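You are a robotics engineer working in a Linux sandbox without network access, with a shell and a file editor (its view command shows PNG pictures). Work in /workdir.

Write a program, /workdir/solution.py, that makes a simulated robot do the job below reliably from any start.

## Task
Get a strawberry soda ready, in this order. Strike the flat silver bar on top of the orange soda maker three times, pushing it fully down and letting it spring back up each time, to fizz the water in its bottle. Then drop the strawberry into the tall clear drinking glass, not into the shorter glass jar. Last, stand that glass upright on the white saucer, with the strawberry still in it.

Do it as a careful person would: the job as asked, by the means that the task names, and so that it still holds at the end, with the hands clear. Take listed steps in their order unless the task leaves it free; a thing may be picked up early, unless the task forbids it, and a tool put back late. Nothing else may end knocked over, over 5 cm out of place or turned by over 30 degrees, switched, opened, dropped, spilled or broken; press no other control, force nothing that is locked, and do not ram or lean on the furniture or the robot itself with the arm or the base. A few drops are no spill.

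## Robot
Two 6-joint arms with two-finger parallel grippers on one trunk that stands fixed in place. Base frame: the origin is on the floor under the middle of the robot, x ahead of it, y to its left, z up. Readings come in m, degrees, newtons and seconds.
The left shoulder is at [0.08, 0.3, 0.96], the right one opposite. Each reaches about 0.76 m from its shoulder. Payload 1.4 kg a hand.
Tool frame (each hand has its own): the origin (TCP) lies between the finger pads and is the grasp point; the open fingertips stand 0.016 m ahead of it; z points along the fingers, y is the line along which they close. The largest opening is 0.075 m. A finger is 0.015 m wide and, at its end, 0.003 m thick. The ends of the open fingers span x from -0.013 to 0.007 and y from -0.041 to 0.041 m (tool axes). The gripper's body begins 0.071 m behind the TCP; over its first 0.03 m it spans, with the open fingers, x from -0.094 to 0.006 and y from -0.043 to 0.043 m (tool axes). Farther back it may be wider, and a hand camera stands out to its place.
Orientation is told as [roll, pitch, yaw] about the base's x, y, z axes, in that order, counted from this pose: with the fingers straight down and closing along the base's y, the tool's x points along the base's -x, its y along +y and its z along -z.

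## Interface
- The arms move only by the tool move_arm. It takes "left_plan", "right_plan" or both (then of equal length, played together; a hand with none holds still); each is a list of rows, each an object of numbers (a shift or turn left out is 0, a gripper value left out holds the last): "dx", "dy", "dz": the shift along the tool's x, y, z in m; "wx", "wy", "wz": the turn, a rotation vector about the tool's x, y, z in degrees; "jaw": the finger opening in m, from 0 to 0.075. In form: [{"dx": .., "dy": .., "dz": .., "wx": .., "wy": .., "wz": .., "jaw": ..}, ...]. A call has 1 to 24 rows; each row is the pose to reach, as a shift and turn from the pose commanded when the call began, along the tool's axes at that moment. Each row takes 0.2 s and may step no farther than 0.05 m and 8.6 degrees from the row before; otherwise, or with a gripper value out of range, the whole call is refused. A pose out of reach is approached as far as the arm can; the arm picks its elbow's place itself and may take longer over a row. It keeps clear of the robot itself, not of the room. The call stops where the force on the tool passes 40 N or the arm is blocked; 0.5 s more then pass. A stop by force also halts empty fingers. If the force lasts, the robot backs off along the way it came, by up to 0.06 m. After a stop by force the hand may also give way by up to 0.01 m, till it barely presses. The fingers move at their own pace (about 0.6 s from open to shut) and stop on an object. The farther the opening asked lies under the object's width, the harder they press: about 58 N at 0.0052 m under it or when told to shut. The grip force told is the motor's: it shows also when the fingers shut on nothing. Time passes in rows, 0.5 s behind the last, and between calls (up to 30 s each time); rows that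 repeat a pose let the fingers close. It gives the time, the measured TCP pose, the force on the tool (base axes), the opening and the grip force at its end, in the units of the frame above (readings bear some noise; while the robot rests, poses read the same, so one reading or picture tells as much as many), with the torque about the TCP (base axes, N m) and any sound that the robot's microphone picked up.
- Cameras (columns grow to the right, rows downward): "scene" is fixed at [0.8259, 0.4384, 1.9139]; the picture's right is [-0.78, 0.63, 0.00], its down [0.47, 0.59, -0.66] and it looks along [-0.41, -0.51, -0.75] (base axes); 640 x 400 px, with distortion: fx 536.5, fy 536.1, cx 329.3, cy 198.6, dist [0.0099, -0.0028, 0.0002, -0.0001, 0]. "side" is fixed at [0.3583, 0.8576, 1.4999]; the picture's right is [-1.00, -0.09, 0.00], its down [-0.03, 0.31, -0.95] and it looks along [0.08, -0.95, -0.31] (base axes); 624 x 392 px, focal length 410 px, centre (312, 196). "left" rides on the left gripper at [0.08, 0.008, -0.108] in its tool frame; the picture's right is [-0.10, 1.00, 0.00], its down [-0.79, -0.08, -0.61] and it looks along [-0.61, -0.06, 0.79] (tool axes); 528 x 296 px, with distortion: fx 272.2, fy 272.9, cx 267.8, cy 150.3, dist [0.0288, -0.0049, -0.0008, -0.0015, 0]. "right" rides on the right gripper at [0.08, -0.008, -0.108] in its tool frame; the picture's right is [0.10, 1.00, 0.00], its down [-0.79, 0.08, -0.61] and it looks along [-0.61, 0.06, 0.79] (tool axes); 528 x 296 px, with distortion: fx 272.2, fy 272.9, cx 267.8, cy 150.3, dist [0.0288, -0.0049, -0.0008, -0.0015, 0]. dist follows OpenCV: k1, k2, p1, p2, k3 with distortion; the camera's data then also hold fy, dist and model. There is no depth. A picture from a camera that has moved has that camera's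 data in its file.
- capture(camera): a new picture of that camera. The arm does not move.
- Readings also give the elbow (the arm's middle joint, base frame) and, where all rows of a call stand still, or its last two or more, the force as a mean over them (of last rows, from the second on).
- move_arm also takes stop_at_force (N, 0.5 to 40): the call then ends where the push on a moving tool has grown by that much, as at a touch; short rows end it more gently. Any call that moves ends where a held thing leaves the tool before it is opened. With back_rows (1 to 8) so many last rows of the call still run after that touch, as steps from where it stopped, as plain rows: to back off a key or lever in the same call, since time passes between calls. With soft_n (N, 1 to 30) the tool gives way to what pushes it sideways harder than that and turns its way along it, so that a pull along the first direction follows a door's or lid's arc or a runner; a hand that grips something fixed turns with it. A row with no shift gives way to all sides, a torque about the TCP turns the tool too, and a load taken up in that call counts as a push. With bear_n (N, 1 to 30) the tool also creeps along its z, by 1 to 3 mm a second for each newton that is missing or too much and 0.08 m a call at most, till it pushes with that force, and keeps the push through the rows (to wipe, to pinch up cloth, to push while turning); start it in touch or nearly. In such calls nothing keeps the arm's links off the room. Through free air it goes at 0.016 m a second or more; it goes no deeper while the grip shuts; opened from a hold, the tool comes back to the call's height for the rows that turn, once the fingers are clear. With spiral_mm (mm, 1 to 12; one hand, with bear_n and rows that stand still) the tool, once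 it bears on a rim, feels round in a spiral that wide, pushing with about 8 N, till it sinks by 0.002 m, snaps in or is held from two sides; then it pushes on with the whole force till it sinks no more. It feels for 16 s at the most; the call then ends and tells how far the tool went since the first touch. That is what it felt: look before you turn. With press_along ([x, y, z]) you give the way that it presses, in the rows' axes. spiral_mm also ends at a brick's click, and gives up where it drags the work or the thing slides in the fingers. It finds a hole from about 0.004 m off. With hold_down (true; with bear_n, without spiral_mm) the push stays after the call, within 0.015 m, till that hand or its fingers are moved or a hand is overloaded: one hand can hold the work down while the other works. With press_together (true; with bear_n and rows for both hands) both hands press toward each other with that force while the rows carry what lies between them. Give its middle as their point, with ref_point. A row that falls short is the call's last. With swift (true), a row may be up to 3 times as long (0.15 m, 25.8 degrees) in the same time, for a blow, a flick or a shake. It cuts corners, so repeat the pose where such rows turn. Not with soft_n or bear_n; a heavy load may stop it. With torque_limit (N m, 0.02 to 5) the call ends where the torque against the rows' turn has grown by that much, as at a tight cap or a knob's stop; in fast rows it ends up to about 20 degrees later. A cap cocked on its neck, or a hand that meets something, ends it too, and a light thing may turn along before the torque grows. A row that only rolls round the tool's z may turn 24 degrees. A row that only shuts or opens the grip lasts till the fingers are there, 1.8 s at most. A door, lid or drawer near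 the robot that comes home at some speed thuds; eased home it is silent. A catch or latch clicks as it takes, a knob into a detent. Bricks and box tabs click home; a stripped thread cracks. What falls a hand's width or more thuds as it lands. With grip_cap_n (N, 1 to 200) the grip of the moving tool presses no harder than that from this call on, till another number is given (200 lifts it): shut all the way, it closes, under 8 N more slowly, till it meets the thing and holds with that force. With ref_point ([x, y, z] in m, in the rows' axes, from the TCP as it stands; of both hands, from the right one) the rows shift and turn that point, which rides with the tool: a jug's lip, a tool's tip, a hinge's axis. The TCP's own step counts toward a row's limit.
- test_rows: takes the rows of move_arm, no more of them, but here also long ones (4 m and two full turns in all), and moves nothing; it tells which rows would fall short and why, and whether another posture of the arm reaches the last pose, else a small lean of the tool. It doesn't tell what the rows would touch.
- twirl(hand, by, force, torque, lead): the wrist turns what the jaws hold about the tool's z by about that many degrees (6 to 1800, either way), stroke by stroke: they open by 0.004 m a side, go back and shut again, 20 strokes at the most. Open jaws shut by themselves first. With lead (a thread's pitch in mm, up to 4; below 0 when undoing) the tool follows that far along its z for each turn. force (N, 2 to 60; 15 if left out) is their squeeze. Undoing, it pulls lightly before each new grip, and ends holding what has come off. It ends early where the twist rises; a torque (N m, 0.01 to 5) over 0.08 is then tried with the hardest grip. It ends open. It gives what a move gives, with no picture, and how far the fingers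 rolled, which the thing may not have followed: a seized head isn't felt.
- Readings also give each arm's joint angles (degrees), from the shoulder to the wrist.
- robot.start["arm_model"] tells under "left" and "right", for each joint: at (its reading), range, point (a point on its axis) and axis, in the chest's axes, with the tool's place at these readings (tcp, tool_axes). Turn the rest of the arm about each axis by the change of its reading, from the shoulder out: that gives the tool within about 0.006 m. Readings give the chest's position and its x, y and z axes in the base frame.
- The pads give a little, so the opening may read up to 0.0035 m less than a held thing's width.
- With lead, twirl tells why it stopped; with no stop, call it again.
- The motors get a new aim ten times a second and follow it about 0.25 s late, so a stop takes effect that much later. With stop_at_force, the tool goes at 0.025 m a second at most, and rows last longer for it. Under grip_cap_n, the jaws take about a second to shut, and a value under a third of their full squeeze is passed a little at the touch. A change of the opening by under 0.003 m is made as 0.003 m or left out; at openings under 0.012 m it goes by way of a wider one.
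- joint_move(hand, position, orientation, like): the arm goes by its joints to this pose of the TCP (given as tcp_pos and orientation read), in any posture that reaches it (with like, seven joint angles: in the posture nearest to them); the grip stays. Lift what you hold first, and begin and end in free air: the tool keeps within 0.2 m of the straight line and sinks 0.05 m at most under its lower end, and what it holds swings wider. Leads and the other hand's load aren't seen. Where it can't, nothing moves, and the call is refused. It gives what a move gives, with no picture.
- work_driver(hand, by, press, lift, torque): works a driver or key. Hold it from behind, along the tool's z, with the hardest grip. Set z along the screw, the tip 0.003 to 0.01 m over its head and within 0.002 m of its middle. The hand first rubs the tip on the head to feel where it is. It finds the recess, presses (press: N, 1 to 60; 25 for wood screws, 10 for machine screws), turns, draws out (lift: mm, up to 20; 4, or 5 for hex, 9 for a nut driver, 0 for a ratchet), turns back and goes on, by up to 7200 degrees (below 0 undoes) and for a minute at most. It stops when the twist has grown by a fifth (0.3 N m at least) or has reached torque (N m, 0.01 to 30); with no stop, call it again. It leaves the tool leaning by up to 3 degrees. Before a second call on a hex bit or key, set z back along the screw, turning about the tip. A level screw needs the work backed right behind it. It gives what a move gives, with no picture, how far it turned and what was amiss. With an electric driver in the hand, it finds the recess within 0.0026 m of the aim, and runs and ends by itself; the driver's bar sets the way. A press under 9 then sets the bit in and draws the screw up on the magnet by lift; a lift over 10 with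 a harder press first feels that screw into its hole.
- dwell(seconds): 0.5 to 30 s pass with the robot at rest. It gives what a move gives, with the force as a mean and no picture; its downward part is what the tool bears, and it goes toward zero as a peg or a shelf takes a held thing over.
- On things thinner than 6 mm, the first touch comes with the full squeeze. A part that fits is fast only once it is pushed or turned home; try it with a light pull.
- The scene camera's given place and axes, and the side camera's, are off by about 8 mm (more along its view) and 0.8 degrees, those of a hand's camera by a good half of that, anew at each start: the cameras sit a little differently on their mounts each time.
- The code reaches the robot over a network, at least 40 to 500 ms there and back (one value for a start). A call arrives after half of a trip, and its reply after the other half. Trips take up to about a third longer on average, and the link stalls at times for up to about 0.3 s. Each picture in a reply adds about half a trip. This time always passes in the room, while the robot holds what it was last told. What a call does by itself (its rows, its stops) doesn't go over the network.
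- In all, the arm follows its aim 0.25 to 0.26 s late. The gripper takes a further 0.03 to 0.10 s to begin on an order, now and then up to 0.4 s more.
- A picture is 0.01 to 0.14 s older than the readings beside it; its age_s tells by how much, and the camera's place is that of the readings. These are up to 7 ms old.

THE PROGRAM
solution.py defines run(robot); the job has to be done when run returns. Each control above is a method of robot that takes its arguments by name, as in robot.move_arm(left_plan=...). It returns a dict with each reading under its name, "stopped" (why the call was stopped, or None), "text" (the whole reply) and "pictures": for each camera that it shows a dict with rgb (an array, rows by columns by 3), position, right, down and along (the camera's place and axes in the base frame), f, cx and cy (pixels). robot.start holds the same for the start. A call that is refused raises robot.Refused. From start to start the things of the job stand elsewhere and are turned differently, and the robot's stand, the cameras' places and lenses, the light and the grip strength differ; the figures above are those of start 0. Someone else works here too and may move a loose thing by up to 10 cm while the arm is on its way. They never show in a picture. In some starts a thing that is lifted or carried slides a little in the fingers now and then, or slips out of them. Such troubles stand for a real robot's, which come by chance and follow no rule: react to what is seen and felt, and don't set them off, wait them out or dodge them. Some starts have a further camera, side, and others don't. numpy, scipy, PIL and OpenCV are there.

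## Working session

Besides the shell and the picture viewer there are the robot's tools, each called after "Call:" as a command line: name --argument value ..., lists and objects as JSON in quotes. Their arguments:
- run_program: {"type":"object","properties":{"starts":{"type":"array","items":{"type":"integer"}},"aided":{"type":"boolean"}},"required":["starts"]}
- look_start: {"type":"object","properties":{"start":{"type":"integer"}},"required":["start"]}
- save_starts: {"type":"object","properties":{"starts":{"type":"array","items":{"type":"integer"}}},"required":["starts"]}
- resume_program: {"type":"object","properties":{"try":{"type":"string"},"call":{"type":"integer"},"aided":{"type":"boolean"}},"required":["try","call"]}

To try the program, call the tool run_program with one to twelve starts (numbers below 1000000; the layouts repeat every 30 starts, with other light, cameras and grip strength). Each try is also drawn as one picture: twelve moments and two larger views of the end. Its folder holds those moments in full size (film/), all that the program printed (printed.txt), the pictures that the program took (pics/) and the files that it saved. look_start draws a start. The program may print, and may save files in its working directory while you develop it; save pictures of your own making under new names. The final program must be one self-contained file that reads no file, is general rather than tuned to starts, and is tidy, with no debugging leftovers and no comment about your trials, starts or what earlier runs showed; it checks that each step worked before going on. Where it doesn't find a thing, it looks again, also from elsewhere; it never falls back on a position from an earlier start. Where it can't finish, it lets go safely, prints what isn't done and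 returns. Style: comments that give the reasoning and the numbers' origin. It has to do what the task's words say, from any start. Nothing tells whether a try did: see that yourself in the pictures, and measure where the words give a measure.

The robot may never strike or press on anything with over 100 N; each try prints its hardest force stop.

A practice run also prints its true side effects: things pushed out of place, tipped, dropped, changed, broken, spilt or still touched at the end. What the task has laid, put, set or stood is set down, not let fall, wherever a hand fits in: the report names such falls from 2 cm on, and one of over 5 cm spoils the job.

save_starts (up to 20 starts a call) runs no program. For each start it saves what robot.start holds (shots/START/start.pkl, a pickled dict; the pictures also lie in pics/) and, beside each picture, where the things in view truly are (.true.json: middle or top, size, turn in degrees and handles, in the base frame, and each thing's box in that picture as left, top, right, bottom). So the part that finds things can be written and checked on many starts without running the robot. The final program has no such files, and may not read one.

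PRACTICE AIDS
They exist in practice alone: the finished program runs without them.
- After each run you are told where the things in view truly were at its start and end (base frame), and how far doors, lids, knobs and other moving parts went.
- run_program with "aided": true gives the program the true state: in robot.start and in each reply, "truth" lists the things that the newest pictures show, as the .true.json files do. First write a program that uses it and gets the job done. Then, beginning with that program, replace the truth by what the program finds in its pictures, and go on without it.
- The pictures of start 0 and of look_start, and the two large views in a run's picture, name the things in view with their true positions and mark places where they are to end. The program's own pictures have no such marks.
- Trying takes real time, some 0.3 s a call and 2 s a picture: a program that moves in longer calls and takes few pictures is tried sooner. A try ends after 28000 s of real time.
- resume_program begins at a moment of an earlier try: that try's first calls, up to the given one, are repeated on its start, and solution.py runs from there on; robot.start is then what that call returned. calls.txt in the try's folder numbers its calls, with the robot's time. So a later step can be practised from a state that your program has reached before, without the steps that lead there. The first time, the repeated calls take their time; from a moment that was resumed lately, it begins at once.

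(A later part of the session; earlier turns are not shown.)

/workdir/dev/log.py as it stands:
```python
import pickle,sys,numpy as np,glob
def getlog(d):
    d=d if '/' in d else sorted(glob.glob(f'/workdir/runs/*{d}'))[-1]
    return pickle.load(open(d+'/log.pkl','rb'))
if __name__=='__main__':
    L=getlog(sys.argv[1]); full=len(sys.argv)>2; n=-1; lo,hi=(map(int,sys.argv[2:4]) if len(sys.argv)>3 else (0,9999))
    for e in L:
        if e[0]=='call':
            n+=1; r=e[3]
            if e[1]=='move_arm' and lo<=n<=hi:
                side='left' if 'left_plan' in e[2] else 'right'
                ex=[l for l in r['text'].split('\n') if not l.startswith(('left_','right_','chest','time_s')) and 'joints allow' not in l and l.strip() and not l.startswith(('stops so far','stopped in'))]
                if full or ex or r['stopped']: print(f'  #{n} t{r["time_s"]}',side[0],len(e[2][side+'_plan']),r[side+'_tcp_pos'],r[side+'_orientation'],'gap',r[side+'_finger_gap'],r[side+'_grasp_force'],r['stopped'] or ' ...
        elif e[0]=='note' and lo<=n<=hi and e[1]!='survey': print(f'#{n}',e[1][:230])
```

Call:
run_program --starts '[14,16,18,25,26,38,52,66,70,72]' --aided true

```text
start 14: the program ran to its end; ended at 201 s after 162 calls; force stops 0; side effects: none; picture: runs/078_start14/film.png
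truly, at the start (base frame, m): soda maker lever middle [0.666, -0.03, 1.245], turned to -0.0 degrees (shut 0.0, open 8.0); strawberry middle [0.466, -0.025, 0.905], turned -170.0 degrees; water glass middle [0.379, -0.165, 0.945], turned 150.0 degrees; saucer middle [0.374, 0.179, 0.902], turned 120.0 degrees; scrub brush middle [0.41, 0.39, 0.925], turned 90.0 degrees; yogurt jar middle [0.48, 0.53, 0.933], turned -90.0 degrees; yogurt maker button middle [0.588, 0.48, 0.934], slid to -0.0 (shut 0.0, open 0.004); utensil drawer middle [0.5, 0.2, 0.748], slid to 0.0 (shut 0.0, open 0.359); ice maker button middle [0.576, -0.51, 1.15], slid to -0.0 (shut 0.0, open 0.004); berry bowl middle [0.43, -0.75, 0.916], turned 90.0 degrees; filtered water jug middle [0.665, 0.25, 0.964], turned -90.0 degrees; gravity water filter middle [0.68, 0.25, 0.989], turned -90.0 degrees; ice maker water jug middle [0.609, -0.506, 0.995], turned -90.0 degrees; water filter crock middle [0.68, 0.25, 1.143], turned -90.0 degrees; spoon drawer middle [0.501, -0.385, 0.748], slid to 0.0 (shut 0.0, open 0.359); ice bin middle [0.61, -0.394, 0.965], turned -90.0 degrees
truly, at the end (base frame, m): soda maker lever middle [0.666, -0.03, 1.245], turned to -0.0 degrees (shut 0.0, open 8.0); strawberry middle [0.373, 0.194, 0.92], turned -153.0 degrees; water glass middle [0.38, 0.183, 0.95], turned -176.0 degrees; saucer middle [0.374, 0.179, 0.902], turned 120.0 degrees; scrub brush middle [0.41, 0.39, 0.925], turned 90.0 degrees; yogurt jar middle [0.48, 0.53, 0.933], turned -90.0 degrees; ice maker button middle [0.576, -0.51, 1.15], slid to -0.0 (shut 0.0, open 0.004); yogurt starter cup middle [0.45, 0.69, 0.92], turned 90.0 degrees; yogurt maker button middle [0.588, 0.48, 0.934],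 slid to -0.0 (shut 0.0, open 0.004); ice maker water jug middle [0.609, -0.506, 0.995], turned -90.0 degrees; berry bowl middle [0.43, -0.75, 0.916], turned 90.0 degrees; ice bin middle [0.61, -0.394, 0.965], turned -90.0 degrees; yogurt maker lid middle [0.677, 0.53, 1.025], turned to -0.0 degrees (shut 0.0, open 100.0); spoon drawer middle [0.501, -0.385, 0.748], slid to 0.0 (shut 0.0, open 0.359)
truly, parts that move: soda maker lever turns from 0 (shut) to 8 (open) degrees: -0 at the start, -0 to 7.3 on the way, -0 at the end; yogurt maker button slides from 0 (shut) to 4 (open) mm: -0 at the start, -0 to -0 on the way, -0 at the end; utensil drawer slides from 0 (shut) to 359 (open) mm: 0 at the start, 0 to 0 on the way, 0 at the end; ice maker button slides from 0 (shut) to 4 (open) mm: -0 at the start, -0 to -0 on the way, -0 at the end; spoon drawer slides from 0 (shut) to 359 (open) mm: 0 at the start, 0 to 0 on the way, 0 at the end; yogurt maker lid turns from 0 (shut) to 100 (open) degrees: -0 at the start, -0 to -0 on the way, -0 at the end; soda maker seal slides from 0 (shut) to 8 (open) mm: -0 at the start, -0 to 6.8 on the way, -0 at the end; water filter tap turns from 0 (shut) to 90 (open) degrees: -0 at the start, -0 to -0 on the way, -0 at the end
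cpu 41

start 16: the program ran to its end; ended at 231 s after 167 calls; force stops 0; side effects: none; picture: runs/078_start16/film.png
truly, at the start (base frame, m): soda maker lever middle [0.716, -0.08, 1.245], turned to -0.0 degrees (shut 0.0, open 8.0); strawberry middle [0.506, -0.059, 0.905], turned 144.0 degrees; water glass middle [0.44, -0.204, 0.945], turned 105.0 degrees; saucer middle [0.434, 0.082, 0.902], turned 167.0 degrees; scrub brush middle [0.46, 0.34, 0.925], turned 90.0 degrees; yogurt jar middle [0.53, 0.48, 0.933], turned -90.0 degrees; spoon drawer middle [0.551, -0.435, 0.748], slid to 0.0 (shut 0.0, open 0.359); utensil drawer middle [0.55, 0.15, 0.748], slid to 0.0 (shut 0.0, open 0.359); yogurt maker button middle [0.638, 0.43, 0.934], slid to -0.0 (shut 0.0, open 0.004); yogurt starter cup middle [0.5, 0.64, 0.92], turned 90.0 degrees; ice bin middle [0.66, -0.444, 0.965], turned -90.0 degrees; filtered water jug middle [0.715, 0.2, 0.964], turned -90.0 degrees; gravity water filter middle [0.73, 0.2, 0.989], turned -90.0 degrees; soda maker bottle middle [0.68, -0.08, 1.012], turned -90.0 degrees; yogurt maker middle [0.715, 0.48, 0.955], turned -90.0 degrees
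truly, at the end (base frame, m): soda maker lever middle [0.716, -0.08, 1.245], turned to -0.0 degrees (shut 0.0, open 8.0); strawberry middle [0.446, 0.092, 0.92], turned 155.0 degrees; water glass middle [0.437, 0.083, 0.95], turned 137.0 degrees; saucer middle [0.434, 0.082, 0.902], turned 166.0 degrees; scrub brush middle [0.46, 0.34, 0.925], turned 90.0 degrees; yogurt jar middle [0.53, 0.48, 0.933], turned -90.0 degrees; yogurt starter cup middle [0.5, 0.64, 0.92], turned 90.0 degrees; ice maker button middle [0.626, -0.56, 1.15], slid to -0.0 (shut 0.0, open 0.004); yogurt maker button middle [0.638, 0.43, 0.934], slid to -0.0 (shut 0.0, open 0.004); ice maker water jug middle [0.659, -0.556, 0.995], turned -90.0 degrees; ice bin middle [0.66, -0.444, 0.965], turned -90.0 degrees
truly, parts that move: soda maker lever turns from 0 (shut) to 8 (open) degrees: -0 at the start, -0 to 7.3 on the way, -0 at the end; spoon drawer slides from 0 (shut) to 359 (open) mm: 0 at the start, 0 to 0 on the way, 0 at the end; utensil drawer slides from 0 (shut) to 359 (open) mm: 0 at the start, 0 to 0 on the way, 0 at the end; yogurt maker button slides from 0 (shut) to 4 (open) mm: -0 at the start, -0 to -0 on the way, -0 at the end; ice maker button slides from 0 (shut) to 4 (open) mm: -0 at the start, -0 to -0 on the way, -0 at the end; soda maker seal slides from 0 (shut) to 8 (open) mm: -0 at the start, -0 to 6.8 on the way, -0 at the end; water filter tap turns from 0 (shut) to 90 (open) degrees: -0 at the start, -0 to -0 on the way, -0 at the end
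cpu 45

start 18: the program ran to its end; ended at 226 s after 161 calls; force stops 0; side effects: none; picture: runs/078_start18/film.png
truly, at the start (base frame, m): soda maker lever middle [0.766, 0.22, 1.245], turned to -0.0 degrees (shut 0.0, open 8.0); strawberry middle [0.542, 0.177, 0.905], turned -80.0 degrees; water glass middle [0.5, 0.055, 0.945], turned -92.0 degrees; saucer middle [0.521, 0.391, 0.902], turned 129.0 degrees; berry bowl middle [0.53, -0.5, 0.916], turned 90.0 degrees; utensil drawer middle [0.6, 0.45, 0.748], slid to 0.0 (shut 0.0, open 0.359); spoon drawer middle [0.601, -0.135, 0.748], slid to 0.0 (shut 0.0, open 0.359); scrub brush middle [0.51, 0.64, 0.925], turned 90.0 degrees; ice maker water jug middle [0.709, -0.256, 0.995], turned -90.0 degrees; soda maker bottle middle [0.73, 0.22, 1.012], turned -90.0 degrees; ice bin middle [0.71, -0.144, 0.965], turned -90.0 degrees
truly, at the end (base frame, m): soda maker lever middle [0.766, 0.22, 1.245], turned to -0.0 degrees (shut 0.0, open 8.0); strawberry middle [0.539, 0.39, 0.92], turned -63.0 degrees; water glass middle [0.526, 0.389, 0.95], turned -53.0 degrees; saucer middle [0.521, 0.391, 0.902], turned 129.0 degrees; berry bowl middle [0.53, -0.5, 0.916], turned 90.0 degrees; scrub brush middle [0.51, 0.64, 0.925], turned 90.0 degrees; ice maker button middle [0.676, -0.26, 1.15], slid to -0.0 (shut 0.0, open 0.004)
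truly, parts that move: soda maker lever turns from 0 (shut) to 8 (open) degrees: -0 at the start, -0 to 7.3 on the way, -0 at the end; utensil drawer slides from 0 (shut) to 359 (open) mm: 0 at the start, 0 to 0 on the way, 0 at the end; spoon drawer slides from 0 (shut) to 359 (open) mm: 0 at the start, 0 to 0 on the way, 0 at the end; soda maker seal slides from 0 (shut) to 8 (open) mm: -0 at the start, -0 to 6.8 on the way, -0 at the end; ice maker button slides from 0 (shut) to 4 (open) mm: -0 at the start, -0 to -0 on the way, -0 at the end; water filter tap turns from 0 (shut) to 90 (open) degrees: -0 at the start, -0 to -0 on the way, -0 at the end; yogurt maker button slides from 0 (shut) to 4 (open) mm: -0 at the start, -0 to -0 on the way, -0 at the end
cpu 44

start 25: the program ran to its end; ended at 325 s after 225 calls; force stops 0; side effects: none; picture: runs/078_start25/film.png
truly, at the start (base frame, m): soda maker lever middle [0.766, 0.17, 1.245], turned to -0.0 degrees (shut 0.0, open 8.0); strawberry middle [0.552, 0.246, 0.905], turned -150.0 degrees; water glass middle [0.469, 0.112, 0.945], turned -172.0 degrees; saucer middle [0.583, 0.383, 0.902], turned 3.0 degrees; berry bowl middle [0.53, -0.55, 0.916], turned 90.0 degrees; spoon drawer middle [0.601, -0.185, 0.748], slid to 0.0 (shut 0.0, open 0.359); utensil drawer middle [0.6, 0.4, 0.748], slid to 0.0 (shut 0.0, open 0.359); scrub brush middle [0.51, 0.59, 0.925], turned 90.0 degrees; ice maker water jug middle [0.709, -0.306, 0.995], turned -90.0 degrees; ice bin middle [0.71, -0.194, 0.965], turned -90.0 degrees
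truly, at the end (base frame, m): soda maker lever middle [0.766, 0.17, 1.245], turned to -0.0 degrees (shut 0.0, open 8.0); strawberry middle [0.566, 0.375, 0.919], turned -75.0 degrees; water glass middle [0.575, 0.377, 0.95], turned -146.0 degrees; saucer middle [0.58, 0.383, 0.902], turned 4.0 degrees; berry bowl middle [0.53, -0.55, 0.916], turned 90.0 degrees; scrub brush middle [0.51, 0.59, 0.925], turned 90.0 degrees; ice maker button middle [0.676, -0.31, 1.15], slid to -0.0 (shut 0.0, open 0.004)
truly, parts that move: soda maker lever turns from 0 (shut) to 8 (open) degrees: -0 at the start, -0 to 2.1 on the way, -0 at the end; spoon drawer slides from 0 (shut) to 359 (open) mm: 0 at the start, 0 to 0 on the way, 0 at the end; utensil drawer slides from 0 (shut) to 359 (open) mm: 0 at the start, 0 to 0 on the way, 0 at the end; water filter tap turns from 0 (shut) to 90 (open) degrees: -0 at the start, -0 to -0 on the way, -0 at the end; soda maker seal slides from 0 (shut) to 8 (open) mm: -0 at the start, -0 to 1.9 on the way, -0 at the end; ice maker button slides from 0 (shut) to 4 (open) mm: -0 at the start, -0 to -0 on the way, -0 at the end; yogurt maker button slides from 0 (shut) to 4 (open) mm: -0 at the start, -0 to -0 on the way, -0 at the end
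cpu 49

start 26: the program ran to its end; ended at 265 s after 188 calls; force stops 0; side effects: none; picture: runs/078_start26/film.png
truly, at the start (base frame, m): soda maker lever middle [0.716, 0.02, 1.245], turned to -0.0 degrees (shut 0.0, open 8.0); strawberry middle [0.441, 0.008, 0.905], turned 3.0 degrees; water glass middle [0.436, -0.24, 0.945], turned -96.0 degrees; saucer middle [0.498, 0.148, 0.902], turned 105.0 degrees; scrub brush middle [0.46, 0.44, 0.925], turned 90.0 degrees; spoon drawer middle [0.551, -0.335, 0.748], slid to 0.0 (shut 0.0, open 0.359); utensil drawer middle [0.55, 0.25, 0.748], slid to 0.0 (shut 0.0, open 0.359); yogurt jar middle [0.53, 0.58, 0.933], turned -90.0 degrees; ice bin middle [0.66, -0.344, 0.965], turned -90.0 degrees; ice maker water jug middle [0.659, -0.456, 0.995], turned -90.0 degrees; yogurt maker button middle [0.638, 0.53, 0.934], slid to -0.0 (shut 0.0, open 0.004); filtered water jug middle [0.715, 0.3, 0.964], turned -90.0 degrees; gravity water filter middle [0.73, 0.3, 0.989], turned -90.0 degrees; wrap drawer middle [0.545, 0.25, 0.518], slid to 0.0 (shut 0.0, open 0.359)
truly, at the end (base frame, m): soda maker lever middle [0.716, 0.02, 1.245], turned to -0.0 degrees (shut 0.0, open 8.0); strawberry middle [0.496, 0.154, 0.919], turned 14.0 degrees; water glass middle [0.502, 0.156, 0.95], turned -62.0 degrees; saucer middle [0.498, 0.148, 0.902], turned 105.0 degrees; scrub brush middle [0.46, 0.44, 0.925], turned 90.0 degrees; yogurt jar middle [0.53, 0.58, 0.933], turned -90.0 degrees; ice maker button middle [0.626, -0.46, 1.15], slid to -0.0 (shut 0.0, open 0.004); berry bowl middle [0.48, -0.7, 0.916], turned 90.0 degrees; yogurt maker button middle [0.638, 0.53, 0.934], slid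 to -0.0 (shut 0.0, open 0.004); ice maker water jug middle [0.659, -0.456, 0.995], turned -90.0 degrees; yogurt starter cup middle [0.5, 0.74, 0.92], turned 90.0 degrees; ice bin middle [0.66, -0.344, 0.965], turned -90.0 degrees
truly, parts that move: soda maker lever turns from 0 (shut) to 8 (open) degrees: -0 at the start, -0 to 1.6 on the way, -0 at the end; spoon drawer slides from 0 (shut) to 359 (open) mm: 0 at the start, 0 to 0 on the way, 0 at the end; utensil drawer slides from 0 (shut) to 359 (open) mm: 0 at the start, 0 to 0 on the way, 0 at the end; yogurt maker button slides from 0 (shut) to 4 (open) mm: -0 at the start, -0 to -0 on the way, -0 at the end; wrap drawer slides from 0 (shut) to 359 (open) mm: 0 at the start, 0 to 0 on the way, 0 at the end; ice maker button slides from 0 (shut) to 4 (open) mm: -0 at the start, -0 to -0 on the way, -0 at the end; water filter tap turns from 0 (shut) to 90 (open) degrees: -0 at the start, -0 to -0 on the way, -0 at the end; soda maker seal slides from 0 (shut) to 8 (open) mm: -0 at the start, -0 to 1.5 on the way, -0 at the end
cpu 50

start 38: the program ran to its end; ended at 223 s after 166 calls; force stops 0; side effects: berry broken; picture: runs/078_start38/film.png
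truly, at the start (base frame, m): soda maker lever middle [0.766, 0.17, 1.245], turned to -0.0 degrees (shut 0.0, open 8.0); strawberry middle [0.449, 0.058, 0.905], turned 106.0 degrees; water glass middle [0.548, -0.074, 0.945], turned -32.0 degrees; saucer middle [0.564, 0.209, 0.902], turned 97.0 degrees; berry bowl middle [0.53, -0.55, 0.916], turned 90.0 degrees; utensil drawer middle [0.6, 0.4, 0.748], slid to 0.0 (shut 0.0, open 0.359); spoon drawer middle [0.601, -0.185, 0.748], slid to 0.0 (shut 0.0, open 0.359); scrub brush middle [0.51, 0.59, 0.925], turned 90.0 degrees; ice maker water jug middle [0.709, -0.306, 0.995], turned -90.0 degrees; ice bin middle [0.71, -0.194, 0.965], turned -90.0 degrees
truly, at the end (base frame, m): soda maker lever middle [0.766, 0.17, 1.245], turned to -0.0 degrees (shut 0.0, open 8.0); strawberry middle [0.573, 0.212, 0.919], turned 112.0 degrees; water glass middle [0.568, 0.209, 0.95], turned -7.0 degrees; saucer middle [0.564, 0.209, 0.902], turned 97.0 degrees; scrub brush middle [0.51, 0.59, 0.925], turned 90.0 degrees; berry bowl middle [0.53, -0.55, 0.916], turned 90.0 degrees; ice maker button middle [0.676, -0.31, 1.15], slid to -0.0 (shut 0.0, open 0.004)
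truly, parts that move: soda maker lever turns from 0 (shut) to 8 (open) degrees: -0 at the start, -0 to 7.3 on the way, -0 at the end; utensil drawer slides from 0 (shut) to 359 (open) mm: 0 at the start, 0 to 0 on the way, 0 at the end; spoon drawer slides from 0 (shut) to 359 (open) mm: 0 at the start, 0 to 0 on the way, 0 at the end; water filter tap turns from 0 (shut) to 90 (open) degrees: -0 at the start, -0 to -0 on the way, -0 at the end; soda maker seal slides from 0 (shut) to 8 (open) mm: -0 at the start, -0 to 6.8 on the way, -0 at the end; ice maker button slides from 0 (shut) to 4 (open) mm: -0 at the start, -0 to -0 on the way, -0 at the end
cpu 42

start 52: the program ran to its end; ended at 335 s after 263 calls; force stops 1, the hardest at 40 N; side effects: none; picture: runs/078_start52/film.png
truly, at the start (base frame, m): soda maker lever middle [0.716, 0.02, 1.245], turned to -0.0 degrees (shut 0.0, open 8.0); strawberry middle [0.5, -0.026, 0.905], turned -40.0 degrees; water glass middle [0.388, -0.132, 0.945], turned 135.0 degrees; saucer middle [0.518, 0.106, 0.902], turned -1.0 degrees; scrub brush middle [0.46, 0.44, 0.925], turned 90.0 degrees; utensil drawer middle [0.55, 0.25, 0.748], slid to 0.0 (shut 0.0, open 0.359); spoon drawer middle [0.551, -0.335, 0.748], slid to 0.0 (shut 0.0, open 0.359); ice bin middle [0.66, -0.344, 0.965], turned -90.0 degrees; ice maker water jug middle [0.659, -0.456, 0.995], turned -90.0 degrees; filtered water jug middle [0.715, 0.3, 0.964], turned -90.0 degrees; gravity water filter middle [0.73, 0.3, 0.989], turned -90.0 degrees; berry bowl middle [0.48, -0.7, 0.916], turned 90.0 degrees; wrap drawer middle [0.545, 0.25, 0.518], slid to 0.0 (shut 0.0, open 0.359)
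truly, at the end (base frame, m): soda maker lever middle [0.716, 0.02, 1.245], turned to -0.0 degrees (shut 0.0, open 8.0); strawberry middle [0.517, 0.091, 0.92], turned -47.0 degrees; water glass middle [0.519, 0.104, 0.95], turned 170.0 degrees; saucer middle [0.518, 0.106, 0.902], turned -1.0 degrees; berry bowl middle [0.48, -0.7, 0.916], turned 90.0 degrees; ice maker water jug middle [0.659, -0.456, 0.995], turned -90.0 degrees
truly, parts that move: soda maker lever turns from 0 (shut) to 8 (open) degrees: -0 at the start, -0 to 7.3 on the way, -0 at the end; utensil drawer slides from 0 (shut) to 359 (open) mm: 0 at the start, 0 to 0 on the way, 0 at the end; spoon drawer slides from 0 (shut) to 359 (open) mm: 0 at the start, 0 to 0 on the way, 0 at the end; wrap drawer slides from 0 (shut) to 359 (open) mm: 0 at the start, 0 to 0 on the way, 0 at the end; water filter tap turns from 0 (shut) to 90 (open) degrees: -0 at the start, -0 to -0 on the way, -0 at the end; yogurt maker button slides from 0 (shut) to 4 (open) mm: -0 at the start, -0 to -0 on the way, -0 at the end; soda maker seal slides from 0 (shut) to 8 (open) mm: -0 at the start, -0 to 6.8 on the way, -0 at the end; ice maker button slides from 0 (shut) to 4 (open) mm: -0 at the start, -0 to -0 on the way, -0 at the end
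cpu 45

start 66: the program ran to its end; ended at 199 s after 160 calls; force stops 0; side effects: none; picture: runs/078_start66/film.png
truly, at the start (base frame, m): soda maker lever middle [0.766, 0.22, 1.245], turned to -0.0 degrees (shut 0.0, open 8.0); strawberry middle [0.459, 0.263, 0.905], turned 101.0 degrees; water glass middle [0.55, 0.098, 0.945], turned -168.0 degrees; saucer middle [0.492, 0.396, 0.902], turned -27.0 degrees; berry bowl middle [0.53, -0.5, 0.916], turned 90.0 degrees; spoon drawer middle [0.601, -0.135, 0.748], slid to 0.0 (shut 0.0, open 0.359); utensil drawer middle [0.6, 0.45, 0.748], slid to 0.0 (shut 0.0, open 0.359); scrub brush middle [0.51, 0.64, 0.925], turned 90.0 degrees; ice maker water jug middle [0.709, -0.256, 0.995], turned -90.0 degrees; soda maker bottle middle [0.73, 0.22, 1.012], turned -90.0 degrees; ice bin middle [0.71, -0.144, 0.965], turned -90.0 degrees
truly, at the end (base frame, m): soda maker lever middle [0.766, 0.22, 1.245], turned to -0.0 degrees (shut 0.0, open 8.0); strawberry middle [0.511, 0.409, 0.921], turned 114.0 degrees; water glass middle [0.499, 0.403, 0.95], turned -136.0 degrees; saucer middle [0.492, 0.396, 0.902], turned -27.0 degrees; berry bowl middle [0.53, -0.5, 0.916], turned 90.0 degrees; scrub brush middle [0.51, 0.64, 0.925], turned 90.0 degrees
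truly, parts that move: soda maker lever turns from 0 (shut) to 8 (open) degrees: -0 at the start, -0 to 2.1 on the way, -0 at the end; spoon drawer slides from 0 (shut) to 359 (open) mm: 0 at the start, 0 to 0 on the way, 0 at the end; utensil drawer slides from 0 (shut) to 359 (open) mm: 0 at the start, 0 to 0 on the way, 0 at the end; soda maker seal slides from 0 (shut) to 8 (open) mm: -0 at the start, -0 to 2 on the way, -0 at the end; ice maker button slides from 0 (shut) to 4 (open) mm: -0 at the start, -0 to -0 on the way, -0 at the end; water filter tap turns from 0 (shut) to 90 (open) degrees: -0 at the start, -0 to -0 on the way, -0 at the end; yogurt maker button slides from 0 (shut) to 4 (open) mm: -0 at the start, -0 to -0 on the way, -0 at the end; wrap drawer slides from 0 (shut) to 359 (open) mm: 0 at the start, 0 to 0 on the way, 0 at the end
cpu 41

start 70: the program ran to its end; ended at 245 s after 170 calls; force stops 0; side effects: none; picture: runs/078_start70/film.png
truly, at the start (base frame, m): soda maker lever middle [0.716, 0.22, 1.245], turned to -0.0 degrees (shut 0.0, open 8.0); strawberry middle [0.371, 0.15, 0.905], turned 76.0 degrees; water glass middle [0.522, 0.05, 0.945], turned -39.0 degrees; saucer middle [0.491, 0.352, 0.902], turned -166.0 degrees; berry bowl middle [0.48, -0.5, 0.916], turned 90.0 degrees; utensil drawer middle [0.55, 0.45, 0.748], slid to 0.0 (shut 0.0, open 0.359); spoon drawer middle [0.551, -0.135, 0.748], slid to 0.0 (shut 0.0, open 0.359); ice maker water jug middle [0.659, -0.256, 0.995], turned -90.0 degrees; scrub brush middle [0.46, 0.64, 0.925], turned 90.0 degrees; soda maker bottle middle [0.68, 0.22, 1.012], turned -90.0 degrees; ice bin middle [0.66, -0.144, 0.965], turned -90.0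 degrees; ice maker button middle [0.626, -0.26, 1.15], slid to -0.0 (shut 0.0, open 0.004)
truly, at the end (base frame, m): soda maker lever middle [0.716, 0.22, 1.245], turned to -0.0 degrees (shut 0.0, open 8.0); strawberry middle [0.513, 0.351, 0.921], turned 108.0 degrees; water glass middle [0.498, 0.353, 0.95], turned -5.0 degrees; saucer middle [0.491, 0.352, 0.902], turned -166.0 degrees; berry bowl middle [0.48, -0.5, 0.916], turned 90.0 degrees; scrub brush middle [0.46, 0.64, 0.925], turned 90.0 degrees; ice maker button middle [0.626, -0.26, 1.15], slid to -0.0 (shut 0.0, open 0.004); brown egg middle [0.505, -0.731, 0.922], turned 90.0 degrees; blender speed dial middle [0.657, -0.58, 0.975], turned to 0.0 degrees (shut 0.0, open 120.0)
truly, parts that move: soda maker lever turns from 0 (shut) to 8 (open) degrees: -0 at the start, -0 to 7.3 on the way, -0 at the end; utensil drawer slides from 0 (shut) to 359 (open) mm: 0 at the start, 0 to 0 on the way, 0 at the end; spoon drawer slides from 0 (shut) to 359 (open) mm: 0 at the start, 0 to 0 on the way, 0 at the end; ice maker button slides from 0 (shut) to 4 (open) mm: -0 at the start, -0 to -0 on the way, -0 at the end; soda maker seal slides from 0 (shut) to 8 (open) mm: -0 at the start, -0 to 6.8 on the way, -0 at the end; blender speed dial turns from 0 (shut) to 120 (open) degrees: 0 at the start, 0 to 0 on the way, 0 at the end; water filter tap turns from 0 (shut) to 90 (open) degrees: -0 at the start, -0 to -0 on the way, -0 at the end
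cpu 42

start 72: the program ran to its end; ended at 435 s after 382 calls; force stops 0; side effects: none; picture: runs/078_start72/film.png
truly, at the start (base frame, m): soda maker lever middle [0.766, 0.17, 1.245], turned to -0.0 degrees (shut 0.0, open 8.0); strawberry middle [0.568, 0.193, 0.905], turned -172.0 degrees; water glass middle [0.502, 0.014, 0.945], turned -88.0 degrees; saucer middle [0.479, 0.376, 0.902], turned 109.0 degrees; berry bowl middle [0.53, -0.55, 0.916], turned 90.0 degrees; utensil drawer middle [0.6, 0.4, 0.748], slid to 0.0 (shut 0.0, open 0.359); spoon drawer middle [0.601, -0.185, 0.748], slid to 0.0 (shut 0.0, open 0.359); scrub brush middle [0.51, 0.59, 0.925], turned 90.0 degrees; ice maker water jug middle [0.709, -0.306, 0.995], turned -90.0 degrees; ice bin middle [0.71, -0.194, 0.965], turned -90.0 degrees
truly, at the end (base frame, m): soda maker lever middle [0.767, 0.168, 1.245], turned to -0.0 degrees (shut 0.0, open 8.0); strawberry middle [0.491, 0.376, 0.92], turned -158.0 degrees; water glass middle [0.485, 0.379, 0.95], turned -59.0 degrees; saucer middle [0.479, 0.376, 0.902], turned 109.0 degrees; scrub brush middle [0.51, 0.59, 0.925], turned 90.0 degrees; berry bowl middle [0.53, -0.55, 0.916], turned 90.0 degrees; ice maker button middle [0.676, -0.31, 1.15], slid to -0.0 (shut 0.0, open 0.004)
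truly, parts that move: soda maker lever turns from 0 (shut) to 8 (open) degrees: -0 at the start, -0 to 7.3 on the way, -0 at the end; utensil drawer slides from 0 (shut) to 359 (open) mm: 0 at the start, 0 to 0 on the way, 0 at the end; spoon drawer slides from 0 (shut) to 359 (open) mm: 0 at the start, 0 to 0 on the way, 0 at the end; soda maker seal slides from 0 (shut) to 8 (open) mm: -0 at the start, -0 to 6.8 on the way, -0 at the end; ice maker button slides from 0 (shut) to 4 (open) mm: -0 at the start, -0 to -0 on the way, -0 at the end; water filter tap turns from 0 (shut) to 90 (open) degrees: -0 at the start, -0 to -0 on the way, -0 at the end; yogurt maker button slides from 0 (shut) to 4 (open) mm: -0 at the start, -0 to -0 on the way, -0 at the end
cpu 60
```

```bash
cd /workdir/dev; python3 summ.py 078 | cut -c1-900; python3 t80.py 078 | cut -c1-200
```

```text
078_start14 162 calls; lever 1.7 7.3 1.6 7.3 1.5 | final [6, 4, 48] nudged [] 
    #48 STOP the arm was blocked (hand on something outside); #53 STOP the arm was blocked (hand on something outside); #58 STOP the arm was blocked (hand on something outside); #92 strawberry gap 0.0255 0.0256 3.0000; #129 glass gap 0.0675; #160 on saucer? 0.0084 cpu 41
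078_start16 167 calls; lever 2.1 7.3 2.2 7.3 2.3 | final [2, -1, 48] nudged [] 
    #50 STOP the arm was blocked (hand on something outside); #56 STOP the arm was blocked (hand on something outside); #62 STOP the arm was blocked (hand on something outside); #92 strawberry gap 0.0255 0.0248 4.3000; #135 glass gap 0.0682; #165 on saucer? 0.0046 cpu 45
078_start18 161 calls; lever 1.8 1.9 7.3 1.9 | final [5, -2, 48] nudged [] 
    #50 STOP the arm was blocked (hand on something outside); #55 STOP the arm was blocked (hand on something outside); #61 STOP the arm was blocked (hand on something outside); #88 strawberry gap 0.0255 0.0250 5.4000; #128 glass gap 0.0624; #159 on saucer? 0.0059 cpu 44
078_start25 225 calls; lever 2.1 1.8 1.8 | final [-5, -6, 48] nudged [] 
    #54 STOP the arm was blocked (hand on something outside); #58 STOP the arm was blocked (hand on something outside); #62 STOP the arm was blocked (hand on something outside); #73 SETBACK the strawberry isn't where it was; #100 strawberry gap 0.0255 0.0255 2.0000; #102 strawberry gap 0.0248 0.0245 5.6000; #143 glass gap 0.0650; #175 on saucer? 0.0212; #200 glass gap 0.0615; #223 on saucer? 0.0052 cpu 49
078_start26 188 calls; lever 1.1 1.6 1.4 | final [4, 8, 48] nudged [(146, [2, 2, 2])] 
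    #59 STOP the arm was blocked (hand on something outside); #63 STOP the arm was blocked (hand on something outside); #67 STOP the arm was blocked (hand on something outside); #78 SETBACK the strawberry isn't where it was; #103 strawberry gap 0.0255 0.0249 4.8000; #146 glass gap 0.0644; #186 on saucer? 0.0112 cpu 50
078_start38 166 calls; lever 7.3 7.3 7.3 | final [4, 0, 48] nudged [] 
    #88 strawberry gap 0.0255 0.0253 0.1000; #90 strawberry gap 0.0248 0.0243 0.0000; #92 strawberry gap 0.0241 0.0252 0.0000; #94 strawberry gap 0.0234 0.0241 0.1000; #96 strawberry gap 0.0227 0.0219 3.5000; #133 glass gap 0.0678; #164 on saucer? 0.0047 cpu 42
078_start52 263 calls; lever 7.3 7.3 7.3 | final [1, -2, 48] nudged [] 
    #77 SETBACK the strawberry isn't where it was; #94 STOP the force on the tool passed its limit at 40 N ; #94 SETBACK stopped in row 2 (right hand): the force o; #122 strawberry gap 0.0295 0.0280 0.0000; #124 strawberry gap 0.0288 0.0282 0.0000; #126 strawberry gap 0.0281 0.0282 0.1000; #128 strawberry gap 0.0274 0.0271 0.0000; #130 strawberry gap 0.0267 0.0251 0.2000; #132 strawberry gap 0.0260 0.0271 0.0000; #134 strawberry gap 0.0253 0.0250 0.0000; #136 strawberry gap 0.0246 0.0251 0.1000; #138 strawberry gap 0.0239 0.0250 0.1000; #140 strawberry gap 0.0232 0.0220 0.1000; #142 strawberry gap 0.0225 0.0220 0.0000; #144 strawberry gap 0.0218 0.0218 0.0000; #146 strawberry gap 0.0211 0.0208 0 cpu 45
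078_start66 160 calls; lever 2.0 2.0 2.1 | final [5, 7, 49] nudged [(129, [-7, 4, 3])] 
    #51 STOP the arm was blocked (hand on something outside); #55 STOP the arm was blocked (hand on something outside); #59 STOP the arm was blocked (hand on something outside); #88 strawberry gap 0.0255 0.0246 4.9000; #127 glass gap 0.0639; #158 on saucer? 0.0120 cpu 41
078_start70 170 calls; lever 7.3 7.3 7.3 | final [6, 0, 49] nudged [] 
    #93 strawberry gap 0.0255 0.0253 2.7000; #136 glass gap 0.0658; #168 on saucer? 0.0080 cpu 42
078_start72 382 calls; lever 7.3 7.3 7.3 | final [6, 3, 48] nudged [] 
    #82 strawberry gap 0.0255 0.0246 4.3000; #121 glass gap 0.0666; #137 SETBACK the glass has slid in the fingers; #141 SETBACK the glass slipped out of the fingers; #170 glass gap 0.0639; #177 SETBACK the glass slipped out of the fingers; #211 glass gap 0.0627; #215 SETBACK the glass has slid in the fingers; #257 glass gap 0.0627; #265 SETBACK the glass has slid in the fingers; #270 SETBACK the glass has slid in the fingers; #310 glass gap 0.0645; #335 on saucer? 0.0158; #360 glass gap 0.0630; #380 on saucer? 0.0073 cpu 60
078_start14 B dn130 sag-4 lag101/101 dt16 e74 Fz1 L1.7
078_start16 B dn130 sag-3 lag102/103 dt16 e64 Fz0 L2.1
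078_start18 B dn130 sag-5 lag108/109 dt18 e67 Fz1 L1.8
078_start25 B dn130 sag-3 lag112/113 dt19 e60 Fz0 L2.1
078_start26 B dn130 sag6 lag97/99 dt16 e61 Fz2 L1.1
078_start38 - dn130 sag-4 lag96/97 dt15 e62 Fz12 L7.3 | - dn130 sag-1 lag89/91 dt15 e63 Fz9 L7.3 | - dn130 sag-9 lag86/88 dt13 e64 Fz10 L7.3
078_start52 - dn130 sag-5 lag91/94 dt14 e66 Fz8 L7.3 | - dn130 sag-1 lag84/87 dt13 e66 Fz8 L7.3 | - dn130 sag-4 lag84/87 dt14 e66 Fz9 L7.3
078_start66 B dn130 sag3 lag95/95 dt16 e59 Fz-0 L2.0
078_start70 - dn130 sag-5 lag83/83 dt13 e75 Fz11 L7.3 | - dn130 sag-7 lag78/78 dt13 e75 Fz9 L7.3 | - dn130 sag1 lag78/78 dt13 e75 Fz9 L7.3
078_start72 - dn130 sag-6 lag92/93 dt15 e65 Fz10 L7.3 | - dn130 sag-3 lag85/86 dt13 e65 Fz8 L7.3 | - dn130 sag-9 lag86/86 dt14 e66 Fz8 L7.3
```

```bash
cd /workdir/dev; python3 - <<'E'
from log import *
for st in (38,):
    L=getlog(f'/workdir/runs/078_start{st}'); n=-1; on=False; k=0
    for e in L:
        if e[0]=='call':
            n+=1; r=e[3]
            if e[1]=='move_arm' and e[2].get('grip_cap_n')==5: on=True
            if on and k<16 and e[1]=='move_arm':
                k+=1; s='left' if 'left_plan' in e[2] else 'right'
                b=[t for t in r.get('truth',[]) if t['name']=='strawberry']
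                print(n,r['time_s'],e[2][s+'_plan'][-1].get('jaw'),r[s+'_finger_gap'],r[s+'_grasp_force'],r[s+'_tcp_pos'],b and (b[0]['centre'],b[0]['size'],b[0]['tilt']),[l for l in r['text'].split('\n') if 'heard' in l])
        elif e[0]=='note' and (e[1].startswith(('lowest','straddle','berry plan'))): print(e[1])
E
```

```text
berry plan right [44.2060, 25.0000] 44.2060
lowest [0.0007, -0.0003, -0.0042] -0.0016
straddle [0.0004, -0.0009, -0.0033]
88 137.7 0.0255 0.0253 0.1 [0.4443, 0.0587, 0.915] ([0.449, 0.057, 0.905], [0.027, 0.027, 0.031], 0) []
89 138.7 0.049 0.0493 0.0 [0.4443, 0.0588, 0.9145] ([0.449, 0.057, 0.905], [0.027, 0.027, 0.031], 0) []
90 141.0 0.0248 0.0243 0.0 [0.4443, 0.0587, 0.9144] ([0.449, 0.057, 0.905], [0.027, 0.027, 0.031], 0) []
91 142.0 0.049 0.0493 0.0 [0.4444, 0.0586, 0.9145] ([0.449, 0.057, 0.905], [0.027, 0.027, 0.031], 0) []
92 144.2 0.0241 0.0252 0.0 [0.4444, 0.0586, 0.9145] ([0.449, 0.057, 0.905], [0.027, 0.027, 0.031], 0) []
93 145.2 0.049 0.0491 0.0 [0.4443, 0.0587, 0.9143] ([0.449, 0.057, 0.905], [0.027, 0.027, 0.031], 0) []
94 147.4 0.0234 0.0241 0.1 [0.4443, 0.0587, 0.9143] ([0.449, 0.057, 0.905], [0.027, 0.027, 0.031], 0) []
95 148.5 0.049 0.0491 0.2 [0.4443, 0.0587, 0.9143] ([0.449, 0.057, 0.905], [0.027, 0.027, 0.031], 0) []
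96 150.9 0.0227 0.0219 3.5 [0.4444, 0.0586, 0.9143] ([0.449, 0.057, 0.906], [0.027, 0.027, 0.031], 1) []
97 152.1 None 0.0219 3.4 [0.4455, 0.0592, 0.9477] ([0.451, 0.058, 0.939], [0.027, 0.027, 0.031], 1) []
98 153.5 None 0.0219 3.5 [0.4447, 0.0578, 1.047] ([0.45, 0.058, 1.037], [0.027, 0.027, 0.031], 14) []
99 155.3 None 0.0219 3.0 [0.472, -0.0943, 1.058] ([0.477, -0.096, 1.051], [0.027, 0.027, 0.031], 1) []
101 157.5 None 0.0219 3.0 [0.5493, -0.0644, 1.0595] ([0.554, -0.063, 1.05], [0.027, 0.027, 0.031], 19) []
102 158.4 None 0.0219 3.1 [0.5438, -0.0708, 1.0421] ([0.549, -0.07, 1.033], [0.027, 0.027, 0.031], 19) []
104 160.1 None 0.0219 3.5 [0.5435, -0.0768, 1.0465] ([0.549, -0.075, 1.037], [0.027, 0.027, 0.031], 19) []
105 161.3 0.0369 0.0369 0.0 [0.5438, -0.0771, 1.0463] ([0.554, -0.074, 0.914], [0.027, 0.027, 0.031], 0) ['heard: thud']
```

```bash
cd /workdir/dev && ls && cat build.sh && wc -l p*.py && diff old/p3_arm_c11.py p3_arm.py; diff old/p4_job_c11.py p4_job.py
```

```text
build.sh
common.py
devtail.py
e1.py
e2.py
e3.py
e4.py
e5.py
ed.py
ev.pkl
ev.py
evs.py
explib.py
f1.py
f2.py
force.py
force2.py
force3.py
force4.py
log.py
m0.png
m1.png
m2.png
m3.png
m4.png
mk2.py
mkreplay.py
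mkset.py
mods.py
o.png
o1.png
o2.png
old
p0_head.py
p1_vis.py
p2_find.py
p3_arm.py
p4_job.py
replay72.py
sets
sets.py
show.py
showlog.py
summ.py
t1.py
t10.py
t11.py
t12.py
t13.py
t14.py
t15.py
t16.py
t17.py
t18.py
t19.py
t2.py
t20.py
t21.py
t22.pkl
t22.py
t23.py
t24.py
t25.py
t26.py
t27.py
t28.py
t29.py
t3.py
t30.py
t31.py
t32.py
t33.py
t34.py
t35.py
t4.py
t40.py
t41.py
t42.py
t43.py
t44.py
t45.py
t46.py
t47.py
t48.py
t5.py
t50.py
t51.py
t52.py
t53.py
t54.py
t55.py
t56.py
t57.py
t58.py
t59.py
t6.py
t60.py
t61.py
t62.py
t63.py
t64.py
t65.py
t66.py
t67.py
t68.py
t69.py
t7.py
t70.py
t71.py
t72.py
t73.py
t8.py
t80.py
t9.py
tl.py
v0.py
v1.py
v2.py
v3.py
x1.py
x_head.py
x_tail.py
z.png
#!/bin/bash
# dev: with harness;  final: without
cd /workdir/dev
if [ "$1" = final ]; then cat p[0-9]_*.py | grep -v '#DEV' > ../solution.py; else cat p[0-9]_*.py devtail.py > ../solution.py; fi
python3 -c "import ast;ast.parse(open('/workdir/solution.py').read())" && wc -l ../solution.py
   48 p0_head.py
  110 p1_vis.py
  282 p2_find.py
  260 p3_arm.py
  645 p4_job.py
 1345 total
211a212,227
>     def pinch(self, name, force, jaws):
>         """Take a soft thing lightly: close to one opening after another, till the fingers bear on it.
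> 
>         Fingers that touch a thing and are to go further do so by 0.003 at once, whatever the cap on
>         their force. So each closing starts from afar, and they get no new order while they hold.
>         """
>         afar = self.gap
>         for jaw in jaws:
>             self.follow([self.aim], jaw, grip_cap_n=force)
>             note(name, 'gap', jaw, self.gap, self.squeeze)  #DEV
>             if self.squeeze > 2:
>                 self.load, self.held_gap = name, self.gap
>                 return
>             self.release(afar)
>         raise Setback(f"the fingers missed the {name}")
> 
286,288c286,288
<         # So it is aimed 0.09 past the stop, and it is no mishap if it then calls itself blocked.
<         # Three rows make 0.25 m/s; a faster hand meets the stop with over 40 N.
<         down = arm.aim[0] - 0.15 * UP + 0.012 * toward(heading), attitude(heading, tilt - 12)
---
>         # So it is aimed 0.08 past the stop, and it is no mishap if it then calls itself blocked.
>         # Three rows make 0.22 m/s; with two, the hand meets the stop with over 40 N.
>         down = arm.aim[0] - 0.13 * UP + 0.012 * toward(heading), attitude(heading, tilt - 12)
293,294c293,294
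<         if not replies[0]["stopped"] and arm.place[2] < down[0][2] + 0.085:
<             replies.append(arm.follow([(flat(down[0]) + (arm.place[2] - 0.09) * UP, down[1])], swift=True))
---
>         if not replies[0]["stopped"] and arm.place[2] < down[0][2] + 0.078:
>             replies.append(arm.follow([(flat(down[0]) + (arm.place[2] - 0.088) * UP, down[1])], swift=True))
361a362,363
>         # To the pads it is 0.026 across as it stands, and up to 0.03 once it has been pushed over.
>         jaws = np.arange(0.0295 if self.handled else 0.0255, 0.019, -0.0007)
366,370c368,372
<         # 5 N stays under the 7 N that would dent it; a slacker grip is apt to tighten with a jerk. Across,
<         # it is 0.027 at most; held by its ends it tends to squirt out, so other headings are tried first.
<         arm.grip(BERRY, 5, 0.018, 0.028 if len(self.misses) < 3 else 0.036)
<         # Fingers that stay told to shut tighten by 0.003 at a time, which crushes it. So they are told
<         # to stop 0.001 from here: twice their own error, lest they open instead.
---
>         arm.pinch(BERRY, 5, jaws)  # under the 7 N that would dent it
>         # Held by its ends it tends to squirt out, so other headings are tried first.
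>         if arm.gap > 0.028 and len(self.misses) < 3:
>             arm.release(BERRY_JAW)
>             raise Setback("the strawberry lies lengthwise between the fingers")
372c374
<         arm.shift(arm.place + 0.03 * UP, pace=0.015, jaw=arm.gap - 0.001)
---
>         arm.shift(arm.place + 0.03 * UP, pace=0.015)
```

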